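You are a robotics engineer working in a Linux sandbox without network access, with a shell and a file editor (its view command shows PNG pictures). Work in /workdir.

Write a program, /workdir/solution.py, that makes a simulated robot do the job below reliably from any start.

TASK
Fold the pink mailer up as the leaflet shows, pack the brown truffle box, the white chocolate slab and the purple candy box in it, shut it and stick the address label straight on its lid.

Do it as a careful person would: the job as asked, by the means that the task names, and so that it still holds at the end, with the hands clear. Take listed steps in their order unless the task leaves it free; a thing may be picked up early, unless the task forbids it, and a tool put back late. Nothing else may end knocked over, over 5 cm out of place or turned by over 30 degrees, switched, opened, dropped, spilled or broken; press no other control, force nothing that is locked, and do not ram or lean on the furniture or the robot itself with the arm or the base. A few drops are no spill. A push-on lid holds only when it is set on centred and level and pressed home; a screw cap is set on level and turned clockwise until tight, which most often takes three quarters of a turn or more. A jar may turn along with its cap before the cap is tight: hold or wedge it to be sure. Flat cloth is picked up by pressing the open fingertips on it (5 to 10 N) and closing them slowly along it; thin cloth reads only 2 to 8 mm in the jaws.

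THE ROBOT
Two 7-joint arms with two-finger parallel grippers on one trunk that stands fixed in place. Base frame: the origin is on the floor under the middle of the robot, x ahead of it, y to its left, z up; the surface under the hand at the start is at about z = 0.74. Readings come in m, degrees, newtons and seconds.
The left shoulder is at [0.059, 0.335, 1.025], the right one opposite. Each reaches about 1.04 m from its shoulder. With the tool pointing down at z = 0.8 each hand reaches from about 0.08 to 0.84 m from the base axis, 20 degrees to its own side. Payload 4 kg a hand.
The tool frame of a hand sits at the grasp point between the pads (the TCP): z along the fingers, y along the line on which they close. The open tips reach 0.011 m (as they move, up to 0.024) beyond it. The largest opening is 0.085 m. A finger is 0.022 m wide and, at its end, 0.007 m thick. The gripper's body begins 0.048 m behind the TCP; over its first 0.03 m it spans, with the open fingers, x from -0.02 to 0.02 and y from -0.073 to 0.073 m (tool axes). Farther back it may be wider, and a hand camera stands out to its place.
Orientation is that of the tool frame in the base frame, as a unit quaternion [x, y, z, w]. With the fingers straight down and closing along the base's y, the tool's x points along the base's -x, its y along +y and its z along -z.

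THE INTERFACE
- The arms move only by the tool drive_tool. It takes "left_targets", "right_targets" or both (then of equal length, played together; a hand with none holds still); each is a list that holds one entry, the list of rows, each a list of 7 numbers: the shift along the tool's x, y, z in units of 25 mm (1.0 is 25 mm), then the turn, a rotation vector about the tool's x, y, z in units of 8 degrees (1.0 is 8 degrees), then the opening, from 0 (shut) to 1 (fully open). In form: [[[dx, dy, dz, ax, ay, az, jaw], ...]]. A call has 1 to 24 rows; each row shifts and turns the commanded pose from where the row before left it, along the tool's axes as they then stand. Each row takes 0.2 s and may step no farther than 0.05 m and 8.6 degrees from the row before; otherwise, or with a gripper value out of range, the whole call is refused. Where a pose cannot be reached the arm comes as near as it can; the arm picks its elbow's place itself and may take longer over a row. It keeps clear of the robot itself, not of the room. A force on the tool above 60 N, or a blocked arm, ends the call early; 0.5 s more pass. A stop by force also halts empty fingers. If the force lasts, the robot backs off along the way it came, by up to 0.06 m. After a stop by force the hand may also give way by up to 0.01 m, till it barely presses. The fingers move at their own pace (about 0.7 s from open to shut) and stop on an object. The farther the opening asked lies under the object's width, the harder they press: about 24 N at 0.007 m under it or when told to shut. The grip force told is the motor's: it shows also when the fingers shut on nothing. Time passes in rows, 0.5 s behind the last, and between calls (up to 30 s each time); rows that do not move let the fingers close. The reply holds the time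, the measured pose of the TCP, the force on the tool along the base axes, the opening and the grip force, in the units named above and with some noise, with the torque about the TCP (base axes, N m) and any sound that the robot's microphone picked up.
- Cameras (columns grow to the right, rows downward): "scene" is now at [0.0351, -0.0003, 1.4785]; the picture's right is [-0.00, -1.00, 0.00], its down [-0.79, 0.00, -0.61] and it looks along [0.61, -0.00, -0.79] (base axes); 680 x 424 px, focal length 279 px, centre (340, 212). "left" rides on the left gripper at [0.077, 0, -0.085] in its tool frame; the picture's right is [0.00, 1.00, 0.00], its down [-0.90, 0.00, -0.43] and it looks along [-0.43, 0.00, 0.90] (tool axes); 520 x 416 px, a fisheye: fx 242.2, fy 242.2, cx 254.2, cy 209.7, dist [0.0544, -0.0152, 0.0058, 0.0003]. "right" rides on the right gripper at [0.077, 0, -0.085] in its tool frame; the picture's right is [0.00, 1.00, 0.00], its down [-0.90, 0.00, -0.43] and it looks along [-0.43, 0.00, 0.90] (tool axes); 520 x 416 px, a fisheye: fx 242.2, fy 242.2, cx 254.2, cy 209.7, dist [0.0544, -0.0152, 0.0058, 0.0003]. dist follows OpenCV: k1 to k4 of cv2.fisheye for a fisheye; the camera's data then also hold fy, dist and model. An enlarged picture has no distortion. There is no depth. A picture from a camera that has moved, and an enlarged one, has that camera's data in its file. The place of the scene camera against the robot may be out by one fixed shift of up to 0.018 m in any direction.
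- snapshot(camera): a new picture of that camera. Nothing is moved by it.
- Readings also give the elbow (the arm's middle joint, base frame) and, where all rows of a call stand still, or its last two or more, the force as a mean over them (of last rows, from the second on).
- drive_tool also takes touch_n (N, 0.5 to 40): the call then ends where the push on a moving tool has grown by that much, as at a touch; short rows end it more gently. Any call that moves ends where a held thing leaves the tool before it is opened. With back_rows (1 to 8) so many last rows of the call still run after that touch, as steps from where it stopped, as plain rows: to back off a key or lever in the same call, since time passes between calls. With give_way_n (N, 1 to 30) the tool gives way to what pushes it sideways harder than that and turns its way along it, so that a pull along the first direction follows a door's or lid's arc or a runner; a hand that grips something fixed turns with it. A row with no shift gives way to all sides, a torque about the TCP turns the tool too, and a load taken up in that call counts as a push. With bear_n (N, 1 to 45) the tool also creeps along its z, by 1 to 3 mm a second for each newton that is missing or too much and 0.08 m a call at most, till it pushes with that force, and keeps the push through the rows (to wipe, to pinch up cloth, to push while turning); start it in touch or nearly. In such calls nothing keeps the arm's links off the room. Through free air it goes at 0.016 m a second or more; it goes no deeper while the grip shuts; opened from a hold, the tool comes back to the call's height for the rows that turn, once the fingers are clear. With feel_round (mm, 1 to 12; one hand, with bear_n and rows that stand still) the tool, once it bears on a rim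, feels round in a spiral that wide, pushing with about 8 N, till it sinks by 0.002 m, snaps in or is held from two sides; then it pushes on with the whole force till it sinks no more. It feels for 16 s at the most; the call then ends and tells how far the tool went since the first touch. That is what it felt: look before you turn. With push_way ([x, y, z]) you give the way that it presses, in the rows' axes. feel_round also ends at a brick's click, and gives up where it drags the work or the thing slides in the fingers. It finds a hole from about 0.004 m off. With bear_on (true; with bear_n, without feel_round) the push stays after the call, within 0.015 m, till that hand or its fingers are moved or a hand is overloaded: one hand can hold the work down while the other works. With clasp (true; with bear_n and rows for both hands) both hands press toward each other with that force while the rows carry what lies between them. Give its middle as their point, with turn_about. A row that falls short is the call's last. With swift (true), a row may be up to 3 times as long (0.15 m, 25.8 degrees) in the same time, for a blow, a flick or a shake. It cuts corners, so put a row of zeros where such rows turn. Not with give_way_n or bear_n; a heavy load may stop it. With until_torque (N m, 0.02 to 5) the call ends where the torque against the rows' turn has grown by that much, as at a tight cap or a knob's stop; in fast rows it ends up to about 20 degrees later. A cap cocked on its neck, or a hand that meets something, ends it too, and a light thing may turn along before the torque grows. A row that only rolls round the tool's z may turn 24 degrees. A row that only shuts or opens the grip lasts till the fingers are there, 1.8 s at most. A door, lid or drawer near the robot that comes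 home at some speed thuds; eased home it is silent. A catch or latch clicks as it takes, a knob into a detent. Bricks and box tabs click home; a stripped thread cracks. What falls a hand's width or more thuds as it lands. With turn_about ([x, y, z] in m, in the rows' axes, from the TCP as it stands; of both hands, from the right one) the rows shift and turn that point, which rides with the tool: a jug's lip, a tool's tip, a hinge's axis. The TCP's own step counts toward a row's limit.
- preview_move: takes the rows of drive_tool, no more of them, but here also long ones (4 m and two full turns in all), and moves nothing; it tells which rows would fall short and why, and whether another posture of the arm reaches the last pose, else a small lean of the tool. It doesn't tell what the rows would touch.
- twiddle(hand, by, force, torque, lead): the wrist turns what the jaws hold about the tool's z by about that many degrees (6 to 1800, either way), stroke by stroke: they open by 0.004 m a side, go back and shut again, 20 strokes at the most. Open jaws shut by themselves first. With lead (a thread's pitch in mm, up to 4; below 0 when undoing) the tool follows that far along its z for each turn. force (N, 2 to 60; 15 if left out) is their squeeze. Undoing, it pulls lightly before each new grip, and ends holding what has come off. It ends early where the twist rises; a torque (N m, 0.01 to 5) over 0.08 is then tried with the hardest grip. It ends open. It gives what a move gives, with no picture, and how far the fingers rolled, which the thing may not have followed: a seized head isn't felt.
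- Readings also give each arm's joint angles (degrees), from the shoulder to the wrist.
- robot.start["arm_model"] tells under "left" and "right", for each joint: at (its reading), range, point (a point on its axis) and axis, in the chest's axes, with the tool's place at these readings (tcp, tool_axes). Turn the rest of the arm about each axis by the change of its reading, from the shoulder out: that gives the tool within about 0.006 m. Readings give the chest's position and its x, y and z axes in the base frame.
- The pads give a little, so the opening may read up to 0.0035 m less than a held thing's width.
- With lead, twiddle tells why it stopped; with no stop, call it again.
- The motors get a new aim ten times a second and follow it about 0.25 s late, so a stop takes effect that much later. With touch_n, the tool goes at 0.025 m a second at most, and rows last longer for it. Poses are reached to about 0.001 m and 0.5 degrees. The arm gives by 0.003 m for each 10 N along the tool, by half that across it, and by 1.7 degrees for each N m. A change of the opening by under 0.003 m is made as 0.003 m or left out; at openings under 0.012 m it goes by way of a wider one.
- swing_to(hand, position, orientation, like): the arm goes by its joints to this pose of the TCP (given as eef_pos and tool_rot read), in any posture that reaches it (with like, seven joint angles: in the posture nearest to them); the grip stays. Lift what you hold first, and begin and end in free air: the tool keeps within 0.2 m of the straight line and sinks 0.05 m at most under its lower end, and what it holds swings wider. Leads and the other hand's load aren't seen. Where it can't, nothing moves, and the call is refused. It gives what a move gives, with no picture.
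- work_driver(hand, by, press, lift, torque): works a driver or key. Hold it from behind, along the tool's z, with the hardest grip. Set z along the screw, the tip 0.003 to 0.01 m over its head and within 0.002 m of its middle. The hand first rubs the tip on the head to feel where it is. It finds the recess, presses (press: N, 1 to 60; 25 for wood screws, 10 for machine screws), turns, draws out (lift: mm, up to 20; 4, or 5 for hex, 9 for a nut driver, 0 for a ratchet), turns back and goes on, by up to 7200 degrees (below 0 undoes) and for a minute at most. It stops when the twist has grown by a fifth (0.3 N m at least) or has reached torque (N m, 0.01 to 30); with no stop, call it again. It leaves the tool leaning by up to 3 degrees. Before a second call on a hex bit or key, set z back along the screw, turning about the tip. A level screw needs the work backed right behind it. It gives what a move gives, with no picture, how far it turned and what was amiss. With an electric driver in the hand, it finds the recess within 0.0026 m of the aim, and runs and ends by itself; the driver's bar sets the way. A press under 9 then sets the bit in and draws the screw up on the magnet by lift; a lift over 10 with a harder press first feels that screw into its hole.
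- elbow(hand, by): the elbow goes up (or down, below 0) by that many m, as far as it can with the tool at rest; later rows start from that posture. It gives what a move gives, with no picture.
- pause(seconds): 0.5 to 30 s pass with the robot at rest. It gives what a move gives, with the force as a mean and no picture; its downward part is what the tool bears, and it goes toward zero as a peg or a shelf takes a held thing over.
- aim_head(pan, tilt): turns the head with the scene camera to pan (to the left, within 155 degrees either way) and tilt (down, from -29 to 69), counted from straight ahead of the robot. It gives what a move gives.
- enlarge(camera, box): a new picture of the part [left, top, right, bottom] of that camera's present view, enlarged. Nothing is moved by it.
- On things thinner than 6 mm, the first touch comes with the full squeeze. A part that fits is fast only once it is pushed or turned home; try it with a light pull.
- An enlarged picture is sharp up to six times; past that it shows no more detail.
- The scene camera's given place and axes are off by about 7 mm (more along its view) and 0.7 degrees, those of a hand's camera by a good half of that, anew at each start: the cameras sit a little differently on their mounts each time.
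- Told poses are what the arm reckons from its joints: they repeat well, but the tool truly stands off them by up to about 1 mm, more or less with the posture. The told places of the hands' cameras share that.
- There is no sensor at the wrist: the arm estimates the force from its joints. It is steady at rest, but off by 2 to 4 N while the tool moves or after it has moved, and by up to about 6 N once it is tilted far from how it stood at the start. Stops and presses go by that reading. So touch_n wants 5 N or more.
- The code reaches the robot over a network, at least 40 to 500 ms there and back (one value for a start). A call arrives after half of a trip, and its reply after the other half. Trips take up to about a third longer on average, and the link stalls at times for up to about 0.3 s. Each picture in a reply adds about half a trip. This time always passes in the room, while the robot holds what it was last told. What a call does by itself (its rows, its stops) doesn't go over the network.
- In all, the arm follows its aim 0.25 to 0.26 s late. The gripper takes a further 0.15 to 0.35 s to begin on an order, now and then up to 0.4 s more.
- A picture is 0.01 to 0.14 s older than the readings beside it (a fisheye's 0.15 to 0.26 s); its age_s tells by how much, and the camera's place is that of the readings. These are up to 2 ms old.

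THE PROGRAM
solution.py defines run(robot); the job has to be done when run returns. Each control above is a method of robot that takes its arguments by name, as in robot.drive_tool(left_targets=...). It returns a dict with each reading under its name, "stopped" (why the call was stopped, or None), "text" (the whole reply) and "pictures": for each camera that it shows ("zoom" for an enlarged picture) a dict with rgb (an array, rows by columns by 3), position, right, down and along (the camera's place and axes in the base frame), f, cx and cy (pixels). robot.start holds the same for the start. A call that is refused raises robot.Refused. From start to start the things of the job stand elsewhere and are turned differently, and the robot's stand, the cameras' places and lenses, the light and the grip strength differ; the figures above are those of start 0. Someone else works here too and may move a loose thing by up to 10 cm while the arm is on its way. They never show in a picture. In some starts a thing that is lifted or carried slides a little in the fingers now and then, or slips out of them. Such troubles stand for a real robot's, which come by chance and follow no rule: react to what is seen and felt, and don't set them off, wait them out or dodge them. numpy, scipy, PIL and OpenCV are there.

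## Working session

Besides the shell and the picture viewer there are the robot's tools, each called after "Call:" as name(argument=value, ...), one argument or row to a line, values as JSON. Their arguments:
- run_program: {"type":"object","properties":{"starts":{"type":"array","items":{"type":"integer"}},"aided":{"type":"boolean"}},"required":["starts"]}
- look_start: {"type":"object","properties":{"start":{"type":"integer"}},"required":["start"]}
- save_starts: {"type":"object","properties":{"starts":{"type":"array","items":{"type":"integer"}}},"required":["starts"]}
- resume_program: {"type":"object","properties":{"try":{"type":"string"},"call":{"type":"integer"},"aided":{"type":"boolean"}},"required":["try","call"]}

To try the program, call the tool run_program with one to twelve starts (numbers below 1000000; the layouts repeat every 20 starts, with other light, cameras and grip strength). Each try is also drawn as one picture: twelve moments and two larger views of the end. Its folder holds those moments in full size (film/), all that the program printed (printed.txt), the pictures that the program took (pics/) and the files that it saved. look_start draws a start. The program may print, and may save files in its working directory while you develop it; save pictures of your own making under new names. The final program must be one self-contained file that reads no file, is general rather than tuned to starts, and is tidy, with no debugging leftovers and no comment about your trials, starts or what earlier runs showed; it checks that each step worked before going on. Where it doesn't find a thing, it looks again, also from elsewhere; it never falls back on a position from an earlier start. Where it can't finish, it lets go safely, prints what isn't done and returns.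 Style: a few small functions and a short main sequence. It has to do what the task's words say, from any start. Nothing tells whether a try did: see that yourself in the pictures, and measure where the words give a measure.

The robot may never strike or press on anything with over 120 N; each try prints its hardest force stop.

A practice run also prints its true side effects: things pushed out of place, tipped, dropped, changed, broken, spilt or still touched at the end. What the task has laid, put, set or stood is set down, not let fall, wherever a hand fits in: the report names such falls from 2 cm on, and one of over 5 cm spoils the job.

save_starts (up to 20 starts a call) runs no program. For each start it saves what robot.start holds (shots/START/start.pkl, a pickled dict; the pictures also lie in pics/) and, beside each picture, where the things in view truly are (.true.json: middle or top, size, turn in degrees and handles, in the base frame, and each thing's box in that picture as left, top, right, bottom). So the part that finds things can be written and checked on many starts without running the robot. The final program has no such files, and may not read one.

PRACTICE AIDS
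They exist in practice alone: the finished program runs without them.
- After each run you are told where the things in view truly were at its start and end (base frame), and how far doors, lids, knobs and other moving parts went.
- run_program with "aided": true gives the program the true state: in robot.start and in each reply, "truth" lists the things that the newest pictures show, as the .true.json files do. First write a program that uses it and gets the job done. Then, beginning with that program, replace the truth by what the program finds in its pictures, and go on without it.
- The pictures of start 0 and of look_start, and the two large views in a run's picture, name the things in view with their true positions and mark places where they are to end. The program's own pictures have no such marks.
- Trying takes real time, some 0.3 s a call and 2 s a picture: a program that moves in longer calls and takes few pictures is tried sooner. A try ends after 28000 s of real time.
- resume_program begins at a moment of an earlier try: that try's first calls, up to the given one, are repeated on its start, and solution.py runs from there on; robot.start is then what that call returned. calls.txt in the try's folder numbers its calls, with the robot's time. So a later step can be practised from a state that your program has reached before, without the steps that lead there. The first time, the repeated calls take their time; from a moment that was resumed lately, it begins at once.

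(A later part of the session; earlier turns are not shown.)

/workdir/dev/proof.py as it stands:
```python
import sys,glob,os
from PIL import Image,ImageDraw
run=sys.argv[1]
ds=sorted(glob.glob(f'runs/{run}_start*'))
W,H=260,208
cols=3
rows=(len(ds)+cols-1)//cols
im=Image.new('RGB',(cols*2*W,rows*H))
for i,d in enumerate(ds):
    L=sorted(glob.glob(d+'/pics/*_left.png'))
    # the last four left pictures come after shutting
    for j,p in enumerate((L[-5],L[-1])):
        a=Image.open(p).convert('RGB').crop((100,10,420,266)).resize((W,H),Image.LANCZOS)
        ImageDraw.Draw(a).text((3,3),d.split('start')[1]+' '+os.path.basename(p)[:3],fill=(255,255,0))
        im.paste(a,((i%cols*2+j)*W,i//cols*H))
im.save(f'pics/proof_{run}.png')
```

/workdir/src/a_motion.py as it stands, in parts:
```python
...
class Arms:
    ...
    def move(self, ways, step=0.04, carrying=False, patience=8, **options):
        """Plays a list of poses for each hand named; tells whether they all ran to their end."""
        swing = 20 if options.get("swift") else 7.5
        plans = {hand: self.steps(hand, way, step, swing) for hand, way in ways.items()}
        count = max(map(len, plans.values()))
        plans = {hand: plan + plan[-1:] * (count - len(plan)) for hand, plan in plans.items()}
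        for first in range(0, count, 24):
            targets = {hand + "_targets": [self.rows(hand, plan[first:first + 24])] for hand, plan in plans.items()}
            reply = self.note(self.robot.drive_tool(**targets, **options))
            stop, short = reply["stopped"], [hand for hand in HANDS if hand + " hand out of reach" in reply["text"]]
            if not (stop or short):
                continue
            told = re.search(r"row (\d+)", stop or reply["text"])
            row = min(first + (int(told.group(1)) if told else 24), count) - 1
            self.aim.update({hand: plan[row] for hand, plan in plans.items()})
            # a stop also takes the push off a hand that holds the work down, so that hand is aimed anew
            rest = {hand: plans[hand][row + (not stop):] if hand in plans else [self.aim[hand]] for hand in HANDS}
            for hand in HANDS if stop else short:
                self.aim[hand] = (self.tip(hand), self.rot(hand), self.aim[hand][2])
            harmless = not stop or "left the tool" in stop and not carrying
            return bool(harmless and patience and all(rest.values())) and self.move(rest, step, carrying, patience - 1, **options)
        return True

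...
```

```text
truly, parts that move: pink mailer right outer wall turns from 90 (shut) to 0 (open) degrees: 0 at the start, -0.1 to 90.4 on the way, 89.6 at the end; pink mailer left inner wall turns from 90 (shut) to 0 (open) degrees: -0 at the start, -0 to 109.9 on the way, 88.6 at the end; pink mailer right wall top turns from 90 (shut) to 0 (open) degrees: -0 at the start, -0 to 98.2 on the way, 90.6 at the end; pink mailer right inner wall turns from 90 (shut) to 0 (open) degrees: -0 at the start, -0 to 109.5 on the way, 88.8 at the end; pink mailer right front ear turns from 90 (shut) to 0 (open) degrees: -0 at the start, -0 to 160.9 on the way, 89.5 at the end; pink mailer left wall top turns from 90 (shut) to 0 (open) degrees: -0 at the start, -0.4 to 98.9 on the way, 90.8 at the end; pink mailer right back ear turns from 90 (shut) to 0 (open) degrees: 0 at the start, -38.9 to 167.8 on the way, 89.5 at the end; pink mailer left outer wall turns from 90 (shut) to 0 (open) degrees: 0 at the start, -9.1 to 90.2 on the way, 89.6 at the end

start 1023: the program ran to its end; ended at 533 s after 214 calls; force stops 0; side effects: none; picture: runs/064_start1023/film.png
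truly, at the start (base frame, m): pink mailer middle [0.415, -0.12, 0.749], turned -90.0 degrees; brown truffle box middle [0.339, 0.172, 0.757], turned 94.0 degrees; pink mailer inside top [0.419, -0.12, 0.751], turned -90.0 degrees; white chocolate slab middle [0.629, 0.175, 0.756], turned 21.0 degrees; purple candy box middle [0.425, 0.246, 0.757], turned 91.0 degrees; address label middle [0.463, -0.44, 0.824], turned -90.0 degrees; pink mailer right back ear middle [0.502, -0.235, 0.749], turned to 0.0 degrees (shut 90.0, open 0.0); pink mailer back wall middle [0.503, -0.12, 0.749], turned to -0.0 degrees (shut 90.0, open 0.0); pink mailer right lid wing middle [0.59, -0.225, 0.749], turned to 0.0 degrees (shut 90.0, open 0.0); parcel board middle [0.51, -0.12, 0.744], turned -90.0 degrees; pink mailer right outer wall middle [0.415, -0.245, 0.749], turned to 0.0 degrees (shut 90.0, open 0.0); pink mailer lid middle [0.59, -0.12, 0.749], turned to 0.0 degrees (shut 90.0, open 0.0); pink mailer left inner wall middle [0.415, 0.074, 0.749], turned to -0.0 degrees (shut 90.0, open 0.0); pink mailer right wall top middle [0.415, -0.28, 0.749], turned to -0.0 degrees (shut 90.0, open 0.0); pink mailer right inner wall middle [0.415, -0.314, 0.749], turned to -0.0 degrees (shut 90.0, open 0.0); pink mailer left wall top middle [0.415, 0.04, 0.749], turned to -0.0 degrees (shut 90.0, open 0.0)
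truly, at the end (base frame, m): pink mailer inside top [0.508, -0.11, 0.751], turned -88.0 degrees; address label middle [0.511, -0.13, 0.812], turned -89.0 degrees; label feeder middle [0.521, -0.44, 0.785], turned -90.0 degrees; pink mailer right wall top middle [0.507, -0.2, 0.812], turned to 92.6 degrees (shut 90.0, open 0.0); pink mailer right outer wall middle [0.507, -0.204, 0.781], turned to 89.6 degrees (shut 90.0, open 0.0); pink mailer right lid wing middle [0.508, -0.191, 0.787], turned to 91.9 degrees (shut 90.0, open 0.0); pink mailer right inner wall middle [0.507, -0.196, 0.781], turned to 86.7 degrees (shut 90.0, open 0.0); red checked napkin middle [0.693, 0.413, 0.76], its own corners [[0.588, 0.437, 0.741], [0.643, 0.362, 0.741], [0.654, 0.334, 0.741], [0.804, 0.483, 0.741]], 26% lying open; pink mailer lid middle [0.504, -0.11, 0.81], turned to 91.5 degrees (shut 90.0, open 0.0); pink mailer back wall middle [0.56, -0.108, 0.781], turned to 90.9 degrees (shut 90.0, open 0.0); pink mailer front wall middle [0.447, -0.112, 0.781], turned to 89.3 degrees (shut 90.0, open 0.0); pink mailer tuck flap middle [0.45, -0.112, 0.78], turned to 88.1 degrees (shut 90.0, open 0.0); parcel board middle [0.51, -0.12, 0.744], turned -90.0 degrees; pink t-shirt middle [0.666, -0.679, 0.772], its own corners (two of the hem, then the upper outer ends) [[0.671, -0.758, 0.741], [0.662, -0.686, 0.741], [0.764, -0.629, 0.741], [0.589, -0.733, 0.741]], the middle of its top edge [0.688, -0.595, 0.745], 20% lying open; pink mailer left wall top middle [0.5, -0.02, 0.812], turned to 91.8 degrees (shut 90.0, open 0.0); pink mailer left lid wing middle [0.502, -0.03, 0.787], turned to 95.1 degrees (shut 90.0, open 0.0)
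truly, parts that move: pink mailer right back ear turns from 90 (shut) to 0 (open) degrees: 0 at the start, -38.9 to 172 on the way, 89.5 at the end; pink mailer back wall turns from 90 (shut) to 0 (open) degrees: -0 at the start, -0 to 162.4 on the way, 90.9 at the end; pink mailer right lid wing turns from 90 (shut) to 0 (open) degrees: 0 at the start, 0 to 172 on the way, 91.9 at the end; pink mailer right outer wall turns from 90 (shut) to 0 (open) degrees: 0 at the start, -0.1 to 90.4 on the way, 89.6 at the end; pink mailer lid turns from 90 (shut) to 0 (open) degrees: 0 at the start, -0.9 to 91.5 on the way, 91.5 at the end; pink mailer left inner wall turns from 90 (shut) to 0 (open) degrees: -0 at the start, -0 to 108.6 on the way, 87.5 at the end; pink mailer right wall top turns from 90 (shut) to 0 (open) degrees: -0 at the start, -0 to 98.7 on the way, 92.6 at the end; pink mailer right inner wall turns from 90 (shut) to 0 (open) degrees: -0 at the start, -0 to 108.6 on the way, 86.7 at the end

start 1024: the program ran to its end; ended at 520 s after 213 calls; force stops 0; side effects: none; picture: runs/064_start1024/film.png
truly, at the start (base frame, m): pink mailer middle [0.465, -0.02, 0.749], turned -90.0 degrees; brown truffle box middle [0.53, 0.318, 0.757], turned -133.0 degrees; pink mailer inside top [0.469, -0.02, 0.751], turned -90.0 degrees; white chocolate slab middle [0.688, 0.226, 0.756], turned 98.0 degrees; purple candy box middle [0.64, 0.358, 0.757], turned 137.0 degrees; address label middle [0.513, -0.34, 0.824], turned -90.0 degrees; pink mailer left inner wall middle [0.465, 0.174, 0.749], turned to -0.0 degrees (shut 90.0, open 0.0); pink mailer right wall top middle [0.465, -0.18, 0.749], turned to -0.0 degrees (shut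 90.0, open 0.0); pink mailer right outer wall middle [0.465, -0.145, 0.749], turned to 0.0 degrees (shut 90.0, open 0.0); pink mailer right back ear middle [0.552, -0.135, 0.749], turned to 0.0 degrees (shut 90.0, open 0.0); pink mailer right inner wall middle [0.465, -0.214, 0.749], turned to -0.0 degrees (shut 90.0, open 0.0); label feeder middle [0.571, -0.34, 0.785], turned -90.0 degrees; pink mailer left wall top middle [0.465, 0.14, 0.749], turned to -0.0 degrees (shut 90.0, open 0.0); pink mailer right lid wing middle [0.64, -0.125, 0.749], turned to 0.0 degrees (shut 90.0, open 0.0); pink mailer right front ear middle [0.378, -0.135, 0.749], turned to -0.0 degrees (shut 90.0, open 0.0); pink mailer back wall middle [0.553, -0.02, 0.749], turned to -0.0 degrees (shut 90.0, open 0.0)
truly, at the end (base frame, m): pink mailer inside top [0.51, -0.026, 0.751], turned -88.0 degrees; address label middle [0.515, -0.047, 0.812], turned -87.0 degrees; label feeder middle [0.571, -0.34, 0.785], turned -90.0 degrees; pink mailer right wall top middle [0.51, -0.116, 0.812], turned to 91.6 degrees (shut 90.0, open 0.0); red checked napkin middle [0.743, 0.513, 0.76], its own corners [[0.638, 0.536, 0.741], [0.693, 0.462, 0.741], [0.704, 0.433, 0.741], [0.855, 0.583, 0.741]], 26% lying open; pink t-shirt middle [0.716, -0.579, 0.772], its own corners (two of the hem, then the upper outer ends) [[0.72, -0.658, 0.741], [0.712, -0.586, 0.741], [0.814, -0.53, 0.741], [0.639, -0.634, 0.741]], the middle of its top edge [0.738, -0.495, 0.745], 20% lying open; pink mailer right outer wall middle [0.51, -0.12, 0.781], turned to 89.6 degrees (shut 90.0, open 0.0); pink mailer right lid wing middle [0.511, -0.108, 0.787], turned to 90.9 degrees (shut 90.0, open 0.0); pink mailer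 right inner wall middle [0.51, -0.112, 0.781], turned to 87.7 degrees (shut 90.0, open 0.0); pink mailer left wall top middle [0.503, 0.064, 0.812], turned to 92.3 degrees (shut 90.0, open 0.0); pink mailer left outer wall middle [0.502, 0.067, 0.781], turned to 89.6 degrees (shut 90.0, open 0.0); pink mailer left inner wall middle [0.503, 0.06, 0.781], turned to 87.1 degrees (shut 90.0, open 0.0); pink mailer lid middle [0.507, -0.026, 0.81], turned to 91.5 degrees (shut 90.0, open 0.0)
truly, parts that move: pink mailer left inner wall turns from 90 (shut) to 0 (open) degrees: -0 at the start, -0 to 108.6 on the way, 87.1 at the end; pink mailer right wall top turns from 90 (shut) to 0 (open) degrees: -0 at the start, -0 to 99.1 on the way, 91.6 at the end; pink mailer right outer wall turns from 90 (shut) to 0 (open) degrees: 0 at the start, -0.1 to 90.3 on the way, 89.6 at the end; pink mailer right back ear turns from 90 (shut) to 0 (open) degrees: 0 at the start, -39.4 to 170.5 on the way, 89.5 at the end; pink mailer right inner wall turns from 90 (shut) to 0 (open) degrees: -0 at the start, -0 to 109.6 on the way, 87.7 at the end; pink mailer left wall top turns from 90 (shut) to 0 (open) degrees: -0 at the start, -0.2 to 98.8 on the way, 92.3 at the end; pink mailer right lid wing turns from 90 (shut) to 0 (open) degrees: 0 at the start, 0 to 172 on the way, 90.9 at the end; pink mailer right front ear turns from 90 (shut) to 0 (open) degrees: -0 at the start, -0 to 158.6 on the way, 89.5 at the end

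start 1025: the program ran to its end; ended at 514 s after 215 calls; force stops 0; side effects: none; picture: runs/064_start1025/film.png
truly, at the start (base frame, m): pink mailer middle [0.444, -0.004, 0.749], turned -55.0 degrees; brown truffle box middle [0.341, 0.3, 0.757], turned 160.0 degrees; pink mailer inside top [0.447, -0.002, 0.751], turned -55.0 degrees; white chocolate slab middle [0.49, 0.341, 0.756], turned 120.0 degrees; purple candy box middle [0.613, 0.343, 0.757], turned 141.0 degrees; address label middle [0.463, -0.34, 0.824], turned -90.0 degrees; pink mailer left lid wing middle [0.526, 0.183, 0.749], turned to 0.0 degrees (shut 90.0, open 0.0); pink mailer right outer wall middle [0.516, -0.106, 0.749], turned to 0.0 degrees (shut 90.0, open 0.0); pink mailer right front ear middle [0.44, -0.148, 0.749], turned to -0.0 degrees (shut 90.0, open 0.0); pink mailer front wall middle [0.372, -0.055, 0.749], turned to 0.0 degrees (shut 90.0, open 0.0); parcel board middle [0.51, -0.02, 0.744], turned -90.0 degrees; pink mailer right wall top middle [0.536, -0.134, 0.749], turned to -0.0 degrees (shut 90.0, open 0.0); pink mailer left back ear middle [0.448, 0.14, 0.749], turned to 0.0 degrees (shut 90.0, open 0.0); pink mailer right back ear middle [0.581, -0.048, 0.749], turned to 0.0 degrees (shut 90.0, open 0.0); pink mailer right inner wall middle [0.556, -0.162, 0.749], turned to -0.0 degrees (shut 90.0, open 0.0); pink mailer back wall middle [0.516, 0.047, 0.749], turned to -0.0 degrees (shut 90.0, open 0.0)
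truly, at the end (base frame, m): pink mailer inside top [0.507, -0.016, 0.751], turned -89.0 degrees; address label middle [0.508, -0.036, 0.812], turned -89.0 degrees; label feeder middle [0.521, -0.34, 0.785], turned -90.0 degrees; red checked napkin middle [0.693, 0.513, 0.76], its own corners [[0.588, 0.536, 0.741], [0.643, 0.462, 0.741], [0.654, 0.433, 0.741], [0.805, 0.583, 0.741]], 26% lying open; pink t-shirt middle [0.666, -0.579, 0.772], its own corners (two of the hem, then the upper outer ends) [[0.67, -0.658, 0.741], [0.662, -0.586, 0.741], [0.764, -0.53, 0.741], [0.589, -0.634, 0.741]], the middle of its top edge [0.688, -0.495, 0.745], 20% lying open; pink mailer right wall top middle [0.505, -0.107, 0.812], turned to 91.8 degrees (shut 90.0, open 0.0); pink mailer right outer wall middle [0.505, -0.11, 0.781], turned to 89.6 degrees (shut 90.0, open 0.0); pink mailer right lid wing middle [0.506, -0.098, 0.787], turned to 90.4 degrees (shut 90.0, open 0.0); pink mailer right inner wall middle [0.505, -0.103, 0.781], turned to 87.5 degrees (shut 90.0, open 0.0); pink mailer left wall top middle [0.502, 0.074, 0.812], turned to 92.9 degrees (shut 90.0, open 0.0); pink mailer left outer wall middle [0.502, 0.077, 0.781], turned to 89.6 degrees (shut 90.0, open 0.0); pink mailer left inner wall middle [0.502, 0.07, 0.781], turned to 86.5 degrees (shut 90.0, open 0.0); pink mailer lid middle [0.504, -0.016, 0.81], turned to 91.5 degrees (shut 90.0, open 0.0)
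truly, parts that move: pink mailer left lid wing turns from 90 (shut) to 0 (open) degrees: 0 at the start, 0 to 150.4 on the way, 94.3 at the end; pink mailer right outer wall turns from 90 (shut) to 0 (open) degrees: 0 at the start, -0.1 to 90 on the way, 89.6 at the end; pink mailer right front ear turns from 90 (shut) to 0 (open) degrees: -0 at the start, -0 to 156.7 on the way, 89.5 at the end; pink mailer front wall turns from 90 (shut) to 0 (open) degrees: 0 at the start, 0 to 89.7 on the way, 89.3 at the end; pink mailer right wall top turns from 90 (shut) to 0 (open) degrees: -0 at the start, -0 to 98.3 on the way, 91.8 at the end; pink mailer left back ear turns from 90 (shut) to 0 (open) degrees: 0 at the start, -77.8 to 168 on the way, 89.5 at the end; pink mailer right back ear turns from 90 (shut) to 0 (open) degrees: 0 at the start, -38.8 to 172 on the way, 89.5 at the end; pink mailer right inner wall turns from 90 (shut) to 0 (open) degrees: -0 at the start, -0 to 109.6 on the way, 87.5 at the end

start 1026: the program ran to its end; ended at 574 s after 245 calls; force stops 0; side effects: none; picture: runs/064_start1026/film.png
truly, at the start (base frame, m): pink mailer middle [0.415, -0.02, 0.749], turned -90.0 degrees; brown truffle box middle [0.648, 0.333, 0.757], turned 59.0 degrees; pink mailer inside top [0.419, -0.02, 0.751], turned -90.0 degrees; white chocolate slab middle [0.507, 0.316, 0.756], turned 74.0 degrees; purple candy box middle [0.401, 0.367, 0.757], turned -123.0 degrees; address label middle [0.463, -0.34, 0.824], turned -90.0 degrees; pink mailer right back ear middle [0.502, -0.135, 0.749], turned to 0.0 degrees (shut 90.0, open 0.0); pink mailer right outer wall middle [0.415, -0.145, 0.749], turned to 0.0 degrees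 (shut 90.0, open 0.0); pink mailer back wall middle [0.503, -0.02, 0.749], turned to -0.0 degrees (shut 90.0, open 0.0); parcel board middle [0.51, -0.02, 0.744], turned -90.0 degrees; pink mailer right wall top middle [0.415, -0.18, 0.749], turned to -0.0 degrees (shut 90.0, open 0.0); pink mailer right front ear middle [0.328, -0.135, 0.749], turned to -0.0 degrees (shut 90.0, open 0.0); pink mailer right inner wall middle [0.415, -0.214, 0.749], turned to -0.0 degrees (shut 90.0, open 0.0); pink mailer front wall middle [0.327, -0.02, 0.749], turned to 0.0 degrees (shut 90.0, open 0.0); pink mailer right lid wing middle [0.59, -0.125, 0.749], turned to 0.0 degrees (shut 90.0, open 0.0); pink mailer lid middle [0.589, -0.02, 0.749], turned to 0.0 degrees (shut 90.0, open 0.0)
truly, at the end (base frame, m): pink mailer inside top [0.522, -0.016, 0.751], turned -87.0 degrees; address label middle [0.522, -0.037, 0.812], turned -87.0 degrees; label feeder middle [0.521, -0.34, 0.785], turned -90.0 degrees; red checked napkin middle [0.693, 0.513, 0.76], its own corners [[0.588, 0.536, 0.741], [0.643, 0.462, 0.741], [0.654, 0.433, 0.741], [0.805, 0.583, 0.741]], 26% lying open; pink t-shirt middle [0.666, -0.579, 0.772], its own corners (two of the hem, then the upper outer ends) [[0.67, -0.658, 0.741], [0.662, -0.586, 0.741], [0.764, -0.53, 0.741], [0.589, -0.634, 0.741]], the middle of its top edge [0.688, -0.495, 0.745], 20% lying open; pink mailer right wall top middle [0.522, -0.106, 0.812], turned to 90.5 degrees (shut 90.0, open 0.0); pink mailer right outer wall middle [0.522, -0.11, 0.781], turned to 89.6 degrees (shut 90.0, open 0.0); pink mailer right inner wall middle [0.522, -0.102, 0.781], turned to 88.9 degrees (shut 90.0, open 0.0); pink mailer right lid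 wing middle [0.523, -0.098, 0.787], turned to 90.4 degrees (shut 90.0, open 0.0); pink mailer left wall top middle [0.513, 0.074, 0.812], turned to 92.7 degrees (shut 90.0, open 0.0); pink mailer left outer wall middle [0.513, 0.077, 0.781], turned to 89.6 degrees (shut 90.0, open 0.0); pink mailer left inner wall middle [0.513, 0.07, 0.781], turned to 86.6 degrees (shut 90.0, open 0.0); pink mailer lid middle [0.518, -0.016, 0.81], turned to 91.5 degrees (shut 90.0, open 0.0)
truly, parts that move: pink mailer right back ear turns from 90 (shut) to 0 (open) degrees: 0 at the start, -39.7 to 170.7 on the way, 89.5 at the end; pink mailer right outer wall turns from 90 (shut) to 0 (open) degrees: 0 at the start, 0 to 90.4 on the way, 89.6 at the end; pink mailer back wall turns from 90 (shut) to 0 (open) degrees: -0 at the start, -0 to 162.6 on the way, 90.9 at the end; pink mailer right wall top turns from 90 (shut) to 0 (open) degrees: -0 at the start, -0 to 98.9 on the way, 90.5 at the end; pink mailer right front ear turns from 90 (shut) to 0 (open) degrees: -0 at the start, -0 to 158.9 on the way, 89.5 at the end; pink mailer right inner wall turns from 90 (shut) to 0 (open) degrees: -0 at the start, -0 to 109.1 on the way, 88.9 at the end; pink mailer front wall turns from 90 (shut) to 0 (open) degrees: 0 at the start, 0 to 90 on the way, 89.4 at the end; pink mailer right lid wing turns from 90 (shut) to 0 (open) degrees: 0 at the start, 0 to 172 on the way, 90.4 at the end

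start 1027: the program ran to its end; ended at 537 s after 213 calls; force stops 0; side effects: none; picture: runs/064_start1027/film.png
truly, at the start (base frame, m): pink mailer middle [0.415, -0.02, 0.749], turned -90.0 degrees; brown truffle box middle [0.345, 0.344, 0.757], turned -25.0 degrees; pink mailer inside top [0.419, -0.02, 0.751], turned -90.0 degrees; white chocolate slab middle [0.477, 0.354, 0.756], turned 89.0 degrees; purple candy box middle [0.488, 0.261, 0.757], turned -34.0 degrees; address label middle [0.463, -0.34, 0.824], turned -90.0 degrees; pink mailer right outer wall middle [0.415, -0.145, 0.749], turned to 0.0 degrees (shut 90.0, open 0.0); pink mailer right back ear middle [0.502, -0.135, 0.749], turned to 0.0 degrees (shut 90.0, open 0.0); pink mailer back wall middle [0.503, -0.02, 0.749], turned to -0.0 degrees (shut 90.0, open 0.0); pink mailer right wall top middle [0.415, -0.18, 0.749], turned to -0.0 degrees (shut 90.0, open 0.0); parcel board middle [0.51, -0.02, 0.744], turned -90.0 degrees; pink mailer right inner wall middle [0.415, -0.214, 0.749], turned to -0.0 degrees (shut 90.0, open 0.0); pink mailer right front ear middle [0.328, -0.135, 0.749], turned to -0.0 degrees (shut 90.0, open 0.0); pink mailer left inner wall middle [0.415, 0.174, 0.749], turned to -0.0 degrees (shut 90.0, open 0.0); pink mailer right lid wing middle [0.59, -0.125, 0.749], turned to 0.0 degrees (shut 90.0, open 0.0); pink mailer front wall middle [0.327, -0.02, 0.749], turned to 0.0 degrees (shut 90.0, open 0.0)
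truly, at the end (base frame, m): pink mailer inside top [0.513, -0.023, 0.751], turned -87.0 degrees; address label middle [0.514, -0.042, 0.812], turned -87.0 degrees; label feeder middle [0.521, -0.34, 0.785], turned -90.0 degrees; red checked napkin middle [0.693, 0.513, 0.76], its own corners [[0.588, 0.537, 0.741], [0.643, 0.462, 0.741], [0.654, 0.434, 0.741], [0.804, 0.583, 0.741]], 26% lying open; pink t-shirt middle [0.666, -0.579, 0.772], its own corners (two of the hem, then the upper outer ends) [[0.671, -0.658, 0.741], [0.662, -0.586, 0.741], [0.764, -0.529, 0.741], [0.589, -0.633, 0.741]], the middle of its top edge [0.688, -0.495, 0.745], 20% lying open; pink mailer right wall top middle [0.513, -0.113, 0.812], turned to 91.8 degrees (shut 90.0, open 0.0); pink mailer right outer wall middle [0.514, -0.116, 0.781], turned to 89.6 degrees (shut 90.0, open 0.0); pink mailer right inner wall middle [0.513, -0.109, 0.781], turned to 87.6 degrees (shut 90.0, open 0.0); pink mailer right lid wing middle [0.514, -0.104, 0.787], turned to 91.5 degrees (shut 90.0, open 0.0); pink mailer left wall top middle [0.504, 0.067, 0.812], turned to 91.5 degrees (shut 90.0, open 0.0); pink mailer left outer wall middle [0.504, 0.07, 0.781], turned to 89.6 degrees (shut 90.0, open 0.0); pink mailer left inner wall middle [0.504, 0.063, 0.781], turned to 87.8 degrees (shut 90.0, open 0.0); pink mailer lid middle [0.509, -0.023, 0.81], turned to 91.5 degrees (shut 90.0, open 0.0)
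truly, parts that move: pink mailer right outer wall turns from 90 (shut) to 0 (open) degrees: 0 at the start, 0 to 90.3 on the way, 89.6 at the end; pink mailer right back ear turns from 90 (shut) to 0 (open) degrees: 0 at the start, -38.9 to 172 on the way, 89.5 at the end; pink mailer back wall turns from 90 (shut) to 0 (open) degrees: -0 at the start, -0 to 162.4 on the way, 90.9 at the end; pink mailer right wall top turns from 90 (shut) to 0 (open) degrees: -0 at the start, -0 to 98.6 on the way, 91.8 at the end; pink mailer right inner wall turns from 90 (shut) to 0 (open) degrees: -0 at the start, -0 to 109.2 on the way, 87.6 at the end; pink mailer right front ear turns from 90 (shut) to 0 (open) degrees: -0 at the start, -0 to 158.1 on the way, 89.5 at the end; pink mailer left inner wall turns from 90 (shut) to 0 (open) degrees: -0 at the start, -0 to 109.8 on the way, 87.8 at the end; pink mailer right lid wing turns from 90 (shut) to 0 (open) degrees: 0 at the start, 0 to 172 on the way, 91.5 at the end

start 1028: the program ran to its end; ended at 525 s after 225 calls; force stops 0; side effects: none; picture: runs/064_start1028/film.png
truly, at the start (base frame, m): pink mailer middle [0.481, 0.013, 0.749], turned -71.0 degrees; brown truffle box middle [0.469, 0.418, 0.757], turned -83.0 degrees; pink mailer inside top [0.485, 0.014, 0.751], turned -71.0 degrees; white chocolate slab middle [0.54, 0.345, 0.756], turned -94.0 degrees; purple candy box middle [0.646, 0.378, 0.757], turned -51.0 degrees; address label middle [0.513, -0.29, 0.824], turned -90.0 degrees; pink mailer right front ear middle [0.435, -0.123, 0.749], turned to -0.0 degrees (shut 90.0, open 0.0); pink mailer right outer wall middle [0.521, -0.105, 0.749], turned to 0.0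 degrees (shut 90.0, open 0.0); pink mailer front wall middle [0.398, -0.015, 0.749], turned to 0.0 degrees (shut 90.0, open 0.0); pink mailer right wall top middle [0.532, -0.138, 0.749], turned to -0.0 degrees (shut 90.0, open 0.0); pink mailer right inner wall middle [0.543, -0.171, 0.749], turned to -0.0 degrees (shut 90.0, open 0.0); pink mailer right back ear middle [0.6, -0.068, 0.749], turned to 0.0 degrees (shut 90.0, open 0.0); pink mailer back wall middle [0.565, 0.041, 0.749], turned to -0.0 degrees (shut 90.0, open 0.0); parcel board middle [0.56, 0.03, 0.744], turned -90.0 degrees; pink mailer left front ear middle [0.362, 0.095, 0.749], turned to -0.0 degrees (shut 90.0, open 0.0); label feeder middle [0.571, -0.29, 0.785], turned -90.0 degrees
truly, at the end (base frame, m): pink mailer inside top [0.511, 0.024, 0.751], turned -89.0 degrees; address label middle [0.51, 0.003, 0.812], turned -89.0 degrees; label feeder middle [0.572, -0.29, 0.785], turned -90.0 degrees; pink t-shirt middle [0.716, -0.529, 0.772], its own corners (two of the hem, then the upper outer ends) [[0.721, -0.608, 0.741], [0.712, -0.536, 0.741], [0.814, -0.479, 0.741], [0.639, -0.583, 0.741]], the middle of its top edge [0.738, -0.445, 0.745], 20% lying open; pink mailer left wall top middle [0.505, 0.114, 0.812], turned to 91.7 degrees (shut 90.0, open 0.0); pink mailer left outer wall middle [0.505, 0.117, 0.781], turned to 89.6 degrees (shut 90.0, open 0.0); pink mailer left inner wall middle [0.505, 0.11, 0.781], turned to 87.7 degrees (shut 90.0, open 0.0); red checked napkin middle [0.743, 0.563, 0.76], its own corners [[0.638, 0.587, 0.741], [0.693, 0.512, 0.741], [0.704, 0.484, 0.741], [0.854, 0.633, 0.741]], 26% lying open; pink mailer right wall top middle [0.508, -0.066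, 0.812], turned to 90.6 degrees (shut 90.0, open 0.0); pink mailer right outer wall middle [0.508, -0.07, 0.781], turned to 89.6 degrees (shut 90.0, open 0.0); pink mailer right inner wall middle [0.508, -0.063, 0.781], turned to 88.7 degrees (shut 90.0, open 0.0); pink mailer right lid wing middle [0.509, -0.057, 0.787], turned to 93.5 degrees (shut 90.0, open 0.0); pink mailer lid middle [0.507, 0.024, 0.81], turned to 91.5 degrees (shut 90.0, open 0.0)
truly, parts that move: pink mailer right front ear turns from 90 (shut) to 0 (open) degrees: -0 at the start, -0 to 158.2 on the way, 89.5 at the end; pink mailer right outer wall turns from 90 (shut) to 0 (open) degrees: 0 at the start, -0.1 to 90.4 on the way, 89.6 at the end; pink mailer front wall turns from 90 (shut) to 0 (open) degrees: 0 at the start, 0 to 90 on the way, 89.4 at the end; pink mailer right wall top turns from 90 (shut) to 0 (open) degrees: -0 at the start, -0 to 98.9 on the way, 90.6 at the end; pink mailer right inner wall turns from 90 (shut) to 0 (open) degrees: -0 at the start, -0 to 109.2 on the way, 88.7 at the end; pink mailer right back ear turns from 90 (shut) to 0 (open) degrees: 0 at the start, -39.6 to 171.6 on the way, 89.5 at the end; pink mailer back wall turns from 90 (shut) to 0 (open) degrees: -0 at the start, -0.1 to 162.6 on the way, 90.9 at the end; pink mailer left front ear turns from 90 (shut) to 0 (open) degrees: -0 at the start, -0 to 158.8 on the way, 89.5 at the end

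start 1029: the program ran to its end; ended at 551 s after 213 calls; force stops 0; side effects: none; picture: runs/064_start1029/film.png
truly, at the start (base frame, m): pink mailer middle [0.549, -0.051, 0.749], turned 0.0 degrees; brown truffle box middle [0.639, 0.343, 0.757], turned 98.0 degrees; pink mailer inside top [0.549, -0.047, 0.751], turned 0.0 degrees; white chocolate slab middle [0.476, 0.308, 0.756], turned -105.0 degrees; purple candy box middle [0.374, 0.26, 0.757], turned 17.0 degrees; address label middle [0.513, -0.34, 0.824], turned -90.0 degrees; pink mailer front wall middle [0.55, -0.138, 0.749], turned to 0.0 degrees (shut 90.0, open 0.0); pink mailer tuck flap middle [0.547, 0.206, 0.749], turned to 0.0 degrees (shut 90.0, open 0.0); pink mailer left front ear middle [0.435, -0.138, 0.749], turned to -0.0 degrees (shut 90.0, open 0.0); pink mailer lid middle [0.548, 0.124, 0.749], turned to 0.0 degrees (shut 90.0, open 0.0); pink mailer left lid wing middle [0.443, 0.123, 0.749], turned to 0.0 degrees (shut 90.0, open 0.0); label feeder middle [0.571, -0.34, 0.785], turned -90.0 degrees; pink mailer left outer wall middle [0.424, -0.052, 0.749], turned to -0.0 degrees (shut 90.0, open 0.0); pink mailer right front ear middle [0.665, -0.137, 0.749], turned to -0.0 degrees (shut 90.0, open 0.0); parcel board middle [0.56, -0.02, 0.744], turned -90.0 degrees; pink mailer left wall top middle [0.389, -0.052, 0.749], turned to -0.0 degrees (shut 90.0, open 0.0)
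truly, at the end (base frame, m): pink mailer inside top [0.507, -0.023, 0.751], turned -89.0 degrees; address label middle [0.507, -0.045, 0.812], turned -90.0 degrees; label feeder middle [0.572, -0.34, 0.785], turned -90.0 degrees; pink mailer right wall top middle [0.505, -0.113, 0.812], turned to 90.7 degrees (shut 90.0, open 0.0); red checked napkin middle [0.743, 0.513, 0.76], its own corners [[0.638, 0.537, 0.741], [0.693, 0.462, 0.741], [0.704, 0.434, 0.741], [0.854, 0.583, 0.741]], 26% lying open; pink t-shirt middle [0.716, -0.579, 0.772], its own corners (two of the hem, then the upper outer ends) [[0.721, -0.658, 0.741], [0.712, -0.586, 0.741], [0.814, -0.529, 0.741], [0.639, -0.633, 0.741]], the middle of its top edge [0.738, -0.495, 0.745], 20% lying open; pink mailer right outer wall middle [0.505, -0.116, 0.781], turned to 89.6 degrees (shut 90.0, open 0.0); pink mailer right inner wall middle [0.505, -0.109, 0.781], turned to 88.6 degrees (shut 90.0, open 0.0); pink mailer right lid wing middle [0.506, -0.104, 0.787], turned to 91.0 degrees (shut 90.0, open 0.0); pink mailer left wall top middle [0.501, 0.067, 0.812], turned to 92.4 degrees (shut 90.0, open 0.0); pink mailer left outer wall middle [0.501, 0.071, 0.781], turned to 89.6 degrees (shut 90.0, open 0.0); pink mailer left inner wall middle [0.501, 0.064, 0.781], turned to 87.0 degrees (shut 90.0, open 0.0); pink mailer lid middle [0.503, -0.023, 0.81], turned to 91.5 degrees (shut 90.0, open 0.0)
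truly, parts that move: pink mailer front wall turns from 90 (shut) to 0 (open) degrees: 0 at the start, 0 to 89.9 on the way, 89.4 at the end; pink mailer tuck flap turns from 90 (shut) to 0 (open) degrees: 0 at the start, -0.6 to 113.6 on the way, 88.1 at the end; pink mailer left front ear turns from 90 (shut) to 0 (open) degrees: -0 at the start, -0 to 157.2 on the way, 89.5 at the end; pink mailer lid turns from 90 (shut) to 0 (open) degrees: 0 at the start, -0.6 to 91.5 on the way, 91.5 at the end; pink mailer left lid wing turns from 90 (shut) to 0 (open) degrees: 0 at the start, 0 to 154 on the way, 97.4 at the end; pink mailer left outer wall turns from 90 (shut) to 0 (open) degrees: -0 at the start, -4.5 to 90.4 on the way, 89.6 at the end; pink mailer right front ear turns from 90 (shut) to 0 (open) degrees: -0 at the start, -0 to 157.9 on the way, 89.5 at the end; pink mailer left wall top turns from 90 (shut) to 0 (open) degrees: -0 at the start, -1.5 to 98.9 on the way, 92.4 at the end
```

```bash
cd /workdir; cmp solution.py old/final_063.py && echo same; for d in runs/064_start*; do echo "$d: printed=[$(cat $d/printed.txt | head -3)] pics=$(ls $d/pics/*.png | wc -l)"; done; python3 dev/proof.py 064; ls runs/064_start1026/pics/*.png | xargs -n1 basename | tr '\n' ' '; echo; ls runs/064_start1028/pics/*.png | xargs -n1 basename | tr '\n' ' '
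```

```text
same
runs/064_start1020: printed=[] pics=40
runs/064_start1021: printed=[] pics=40
runs/064_start1022: printed=[] pics=40
runs/064_start1023: printed=[] pics=40
runs/064_start1024: printed=[] pics=40
runs/064_start1025: printed=[] pics=40
runs/064_start1026: printed=[] pics=47
runs/064_start1027: printed=[] pics=40
runs/064_start1028: printed=[] pics=44
runs/064_start1029: printed=[] pics=40
000_left.png 000_right.png 000_scene.png 004_left.png 007_right.png 009_left.png 012_left.png 019_right.png 021_right.png 025_right.png 038_left.png 040_left.png 057_left.png 061_right.png 066_left.png 076_left.png 089_left.png 104_right.png 114_right.png 123_right.png 141_left.png 143_left.png 145_left.png 152_left.png 160_left.png 165_left.png 171_left.png 176_left.png 182_left.png 184_left.png 186_left.png 193_left.png 195_left.png 197_left.png 204_left.png 211_left.png 213_left.png 216_left.png 223_left.png 229_left.png 234_left.png 240_left.png 269_left.png 271_right.png 275_left.png 277_left.png 286_left.png 
000_left.png 000_right.png 000_scene.png 004_left.png 007_right.png 009_left.png 012_left.png 018_right.png 020_right.png 024_right.png 037_left.png 040_left.png 055_left.png 059_right.png 065_left.png 075_left.png 087_left.png 103_right.png 112_right.png 121_right.png 138_left.png 140_left.png 142_left.png 149_left.png 157_left.png 159_left.png 161_left.png 168_left.png 175_left.png 178_left.png 180_left.png 186_left.png 188_left.png 191_left.png 193_left.png 199_left.png 205_left.png 210_left.png 216_left.png 245_left.png 247_right.png 251_left.png 253_left.png 262_left.png 
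```

View /workdir/pics/proof_064.png

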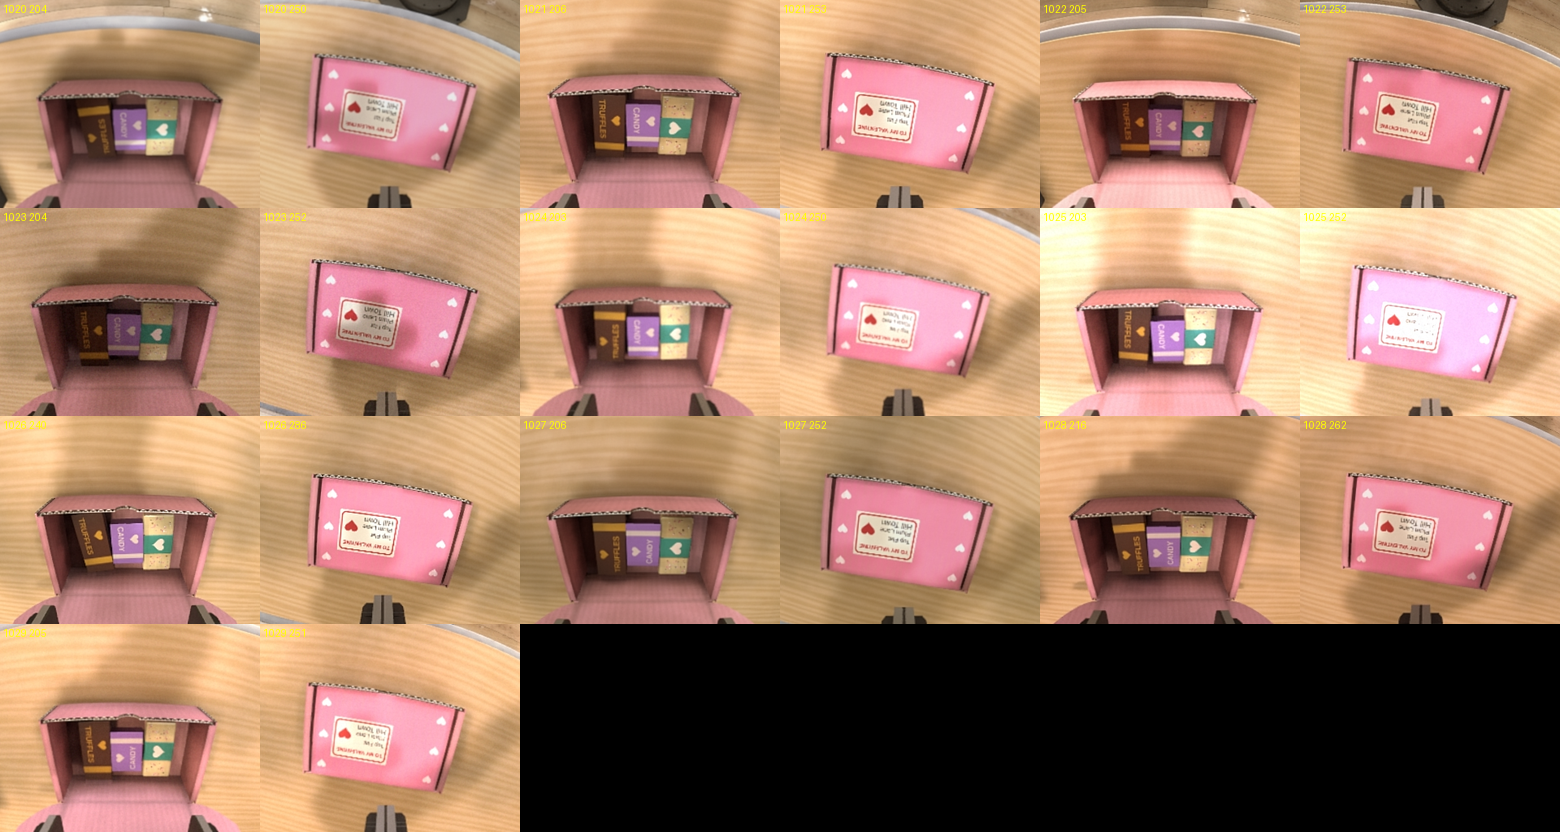

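```bash
cd /workdir && python3 - <<'E'
from PIL import Image,ImageDraw
sets=[('1026',['145','152','160','165','171','176','182','186','193','195','197','204','211','216','223']),('1028',['175','178','180','186','188','191','193','199','205','210'])]
ids=[(s,n) for s,l in sets for n in l]
W,H=312,250
im=Image.new('RGB',(5*W,5*H))
for i,(s,n) in enumerate(ids):
    a=Image.open(f'runs/064_start{s}/pics/{n}_left.png').convert('RGB').resize((W,H),Image.LANCZOS)
    ImageDraw.Draw(a).text((3,3),s+' '+n,fill=(255,255,0))
    im.paste(a,(i%5*W,i//5*H))
im.save('pics/extra_064.png')
E
```

```text
(no output)
```

View /workdir/pics/extra_064.png

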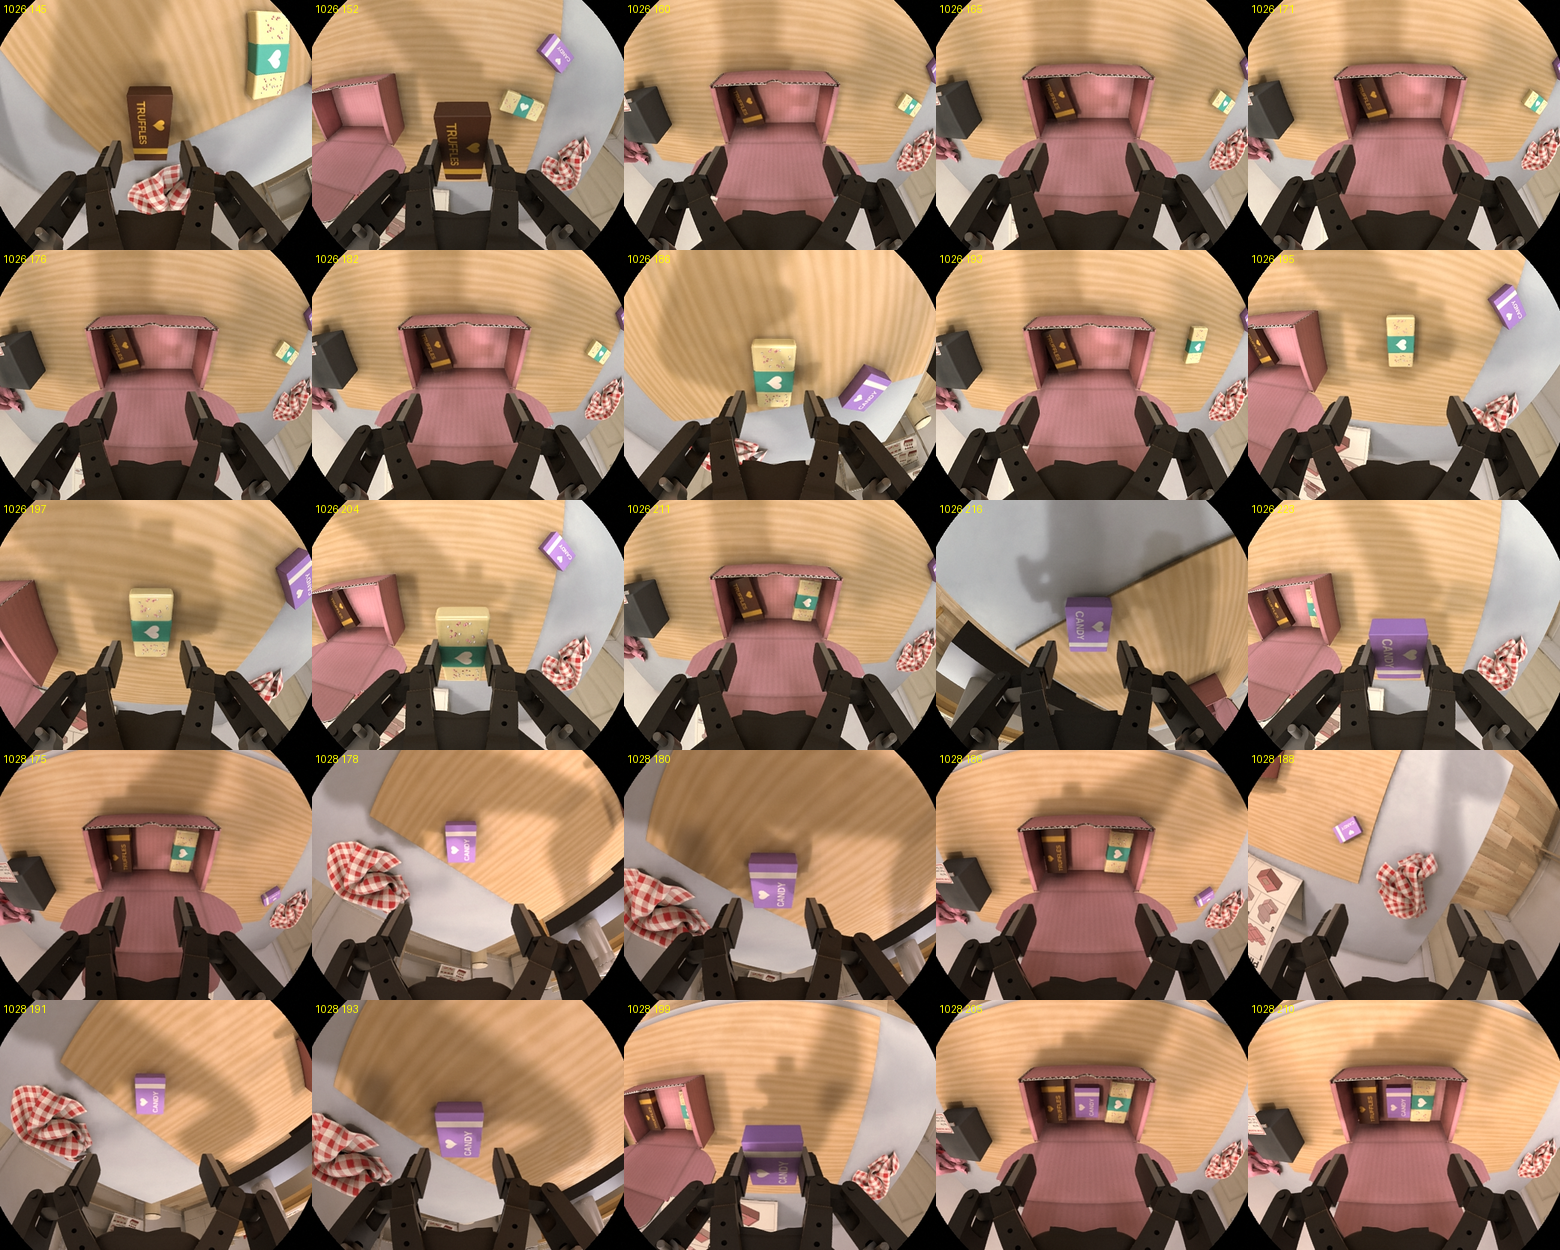

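```bash
cd /workdir && echo 1028; sed -n 144,160p runs/064_start1028/calls.txt | tr '\n' ';'; echo; echo 1026; sed -n 118,168p runs/064_start1026/calls.txt | sed 's/drive_tool/d/' | tr '\n' ';'; echo; cat runs/064_start1026/pics/152_left.json | head -c 900; echo; sed -n 1,40p dev/bench.py
```

```text
1028
144 344.4 s drive_tool;145 344.5 s snapshot;146 346.3 s drive_tool;147 346.3 s snapshot;148 349.0 s drive_tool;149 350.9 s drive_tool;150 352.6 s drive_tool;151 353.9 s drive_tool;152 358.0 s drive_tool;153 358.0 s snapshot;154 362.1 s drive_tool;155 362.2 s snapshot;156 366.5 s drive_tool;157 366.6 s snapshot;158 368.5 s drive_tool;159 368.5 s snapshot;160 371.3 s drive_tool;
1026
118 297.8 s d;119 298.8 s d;120 299.0 s snapshot;121 302.7 s d;122 304.5 s d;123 306.5 s d;124 308.9 s d;125 311.4 s d;126 313.1 s d;127 313.2 s snapshot;128 316.4 s d;129 318.8 s d;130 320.7 s d;131 322.0 s d;132 322.1 s snapshot;133 325.3 s d;134 327.7 s d;135 329.7 s d;136 331.0 s d;137 331.1 s snapshot;138 334.4 s d;139 336.8 s d;140 338.7 s d;141 340.0 s d;142 340.1 s snapshot;143 343.3 s d;144 345.6 s d;145 347.5 s d;146 348.8 s d;147 348.9 s snapshot;148 352.5 s d;149 352.6 s snapshot;150 354.7 s d;151 354.8 s snapshot;152 357.4 s d;153 359.7 s d;154 362.1 s d;155 364.7 s d;156 366.7 s d;157 366.8 s snapshot;158 369.4 s d;159 369.5 s snapshot;160 371.7 s d;161 371.8 s snapshot;162 375.2 s d;163 377.4 s d;164 379.2 s d;165 380.2 s d;166 381.3 s d;167 381.4 s snapshot;168 384.1 s d;
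{"position": [0.4042, 0.2016, 0.9992], "right": [-0.0131, 0.9999, -0.0001], "down": [0.8612, 0.0114, 0.508], "along": [0.508, 0.0065, -0.8613], "f": 242.2, "cx": 254.2, "cy": 209.7, "fy": 242.2, "dist": [0.0544, -0.0152, 0.0058, 0.0003], "model": "fisheye", "age_s": 0.181}
"""re-runs the scene's perception on saved views: python3 dev/bench.py <run glob> [mailer] [items] [label] [-v]"""
import pickle,sys,time,glob
from multiprocessing import Pool
import os
for f in sorted(glob.glob(os.environ.get('SRC','/workdir/src')+'/[a-i]_*.py')): exec(open(f).read())
cv2.setNumThreads(1)
def one(f):
    d=pickle.load(open(f,'rb')); v=View(d['pic'],d['mount']); out=[]; W=d['where']; tag=f.split('runs/')[1].replace('_start','_').replace('/view_',':')[:-4]
    sc=Scene(None); sc.board=Frame(d['board'],0); sc.places={n:Frame(*p) for n,p in d['places'].items()}; sc.folds=d['folds']
    w=[x for x in W if x not in('approach','view','run','<module>','fold_box','fold_side','pack','pack_item','shift_item','shut','survey') or x=='survey' and 'two_views' not in W][-1]
    names=[]
    if 'mailer' in sys.argv and w not in('survey','take_item','take_label','seek') and not(w=='fetch_label' and d['read']['right_eef_pos'][1]>sc.box.origin[1]-.15): names+=[MAILER]
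    if 'items' in sys.argv and d['hand']=='left' and w in('take_item','look_in','seek','survey','two_views'): names+=list(ITEMS)
    if 'fold' in sys.argv and d['hand']=='left' and w in('take_edge','raise_front','raise_back','fold_ears'): names+=list(ITEMS); w=w+':'+W[-4][:10] if w=='take_edge' else w
    if 'label' in sys.argv and d['hand']=='right' and w in('take_label','survey','two_views'): names+=[LABEL]
    for n in names:
        ok=sc.spot(v,n); t=d['T'].get(n); e=None
        if ok and t: F=Frame(t['centre'],t['yaw']+90*(n not in ITEMS)); p=sc.places[n]; e=(*F.local(p.origin)[:2]*1000,wrap(p.yaw-F.yaw,180))
        out.append((tag,w,n.split()[1],n in d['now'],sc.share,e,ok))
    if 'label' in sys.argv and LABEL in d['now'] and d['hand']=='left' and w in('fetch_label','look_at_lid'):
        t=d['now'][LABEL]
        if abs(sc.box.local(t['centre'])[1])<.1:
            p=label_over_lid(v,sc.box,*((HOVER-DROOP,SAG) if w=='fetch_label' else ())); F=Frame(t['centre'],t['yaw']+90)
            out.append((tag,w,'label',True,v.score,p and (*F.local(p.origin)[:2]*1000,wrap(p.yaw-F.yaw)),bool(p)))
    return out
R=sum(Pool(2).map(one,sorted(f for g in sys.argv[1].split(',') for f in glob.glob(f'/workdir/runs/{g}*/view_*.pkl'))),[])
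for n,w in sorted({(r[2],r[1]) for r in R}):
    G=[r for r in R if (r[2],r[1])==(n,w)]; g=[r for r in G if r[5] and np.hypot(*r[5][:2])<22]; bad=[r for r in G if r[5] and r not in g]; miss=[r for r in G if not r[6]]
    o=f'{n:9} {w:12} {len(g)}/{len(G)}'
    if g: E=np.array([r[5] for r in g]); o+=f' score {np.percentile([r[4] for r in g],[0,50]).round(2)} mean {E.mean(0).round(1)} sd {E.std(0).round(1)} max {abs(E).max(0).round(1)}'
    if miss: o+=' missed<=%.2f'%max(r[4] for r in miss)+(str([r[0] for r in miss]) if n in('mailer','label') and w not in('survey','two_views') else '')
    if bad: o+=' WRONG '+str([(r[0],round(r[4],2),r[3]) for r in bad])
    print(o)
    if '-v' in sys.argv: print('    ',[(r[0],round(r[4],2),np.round(r[5],1).tolist()) for r in sorted(g,key=lambda r:r[4])[:3]])
```

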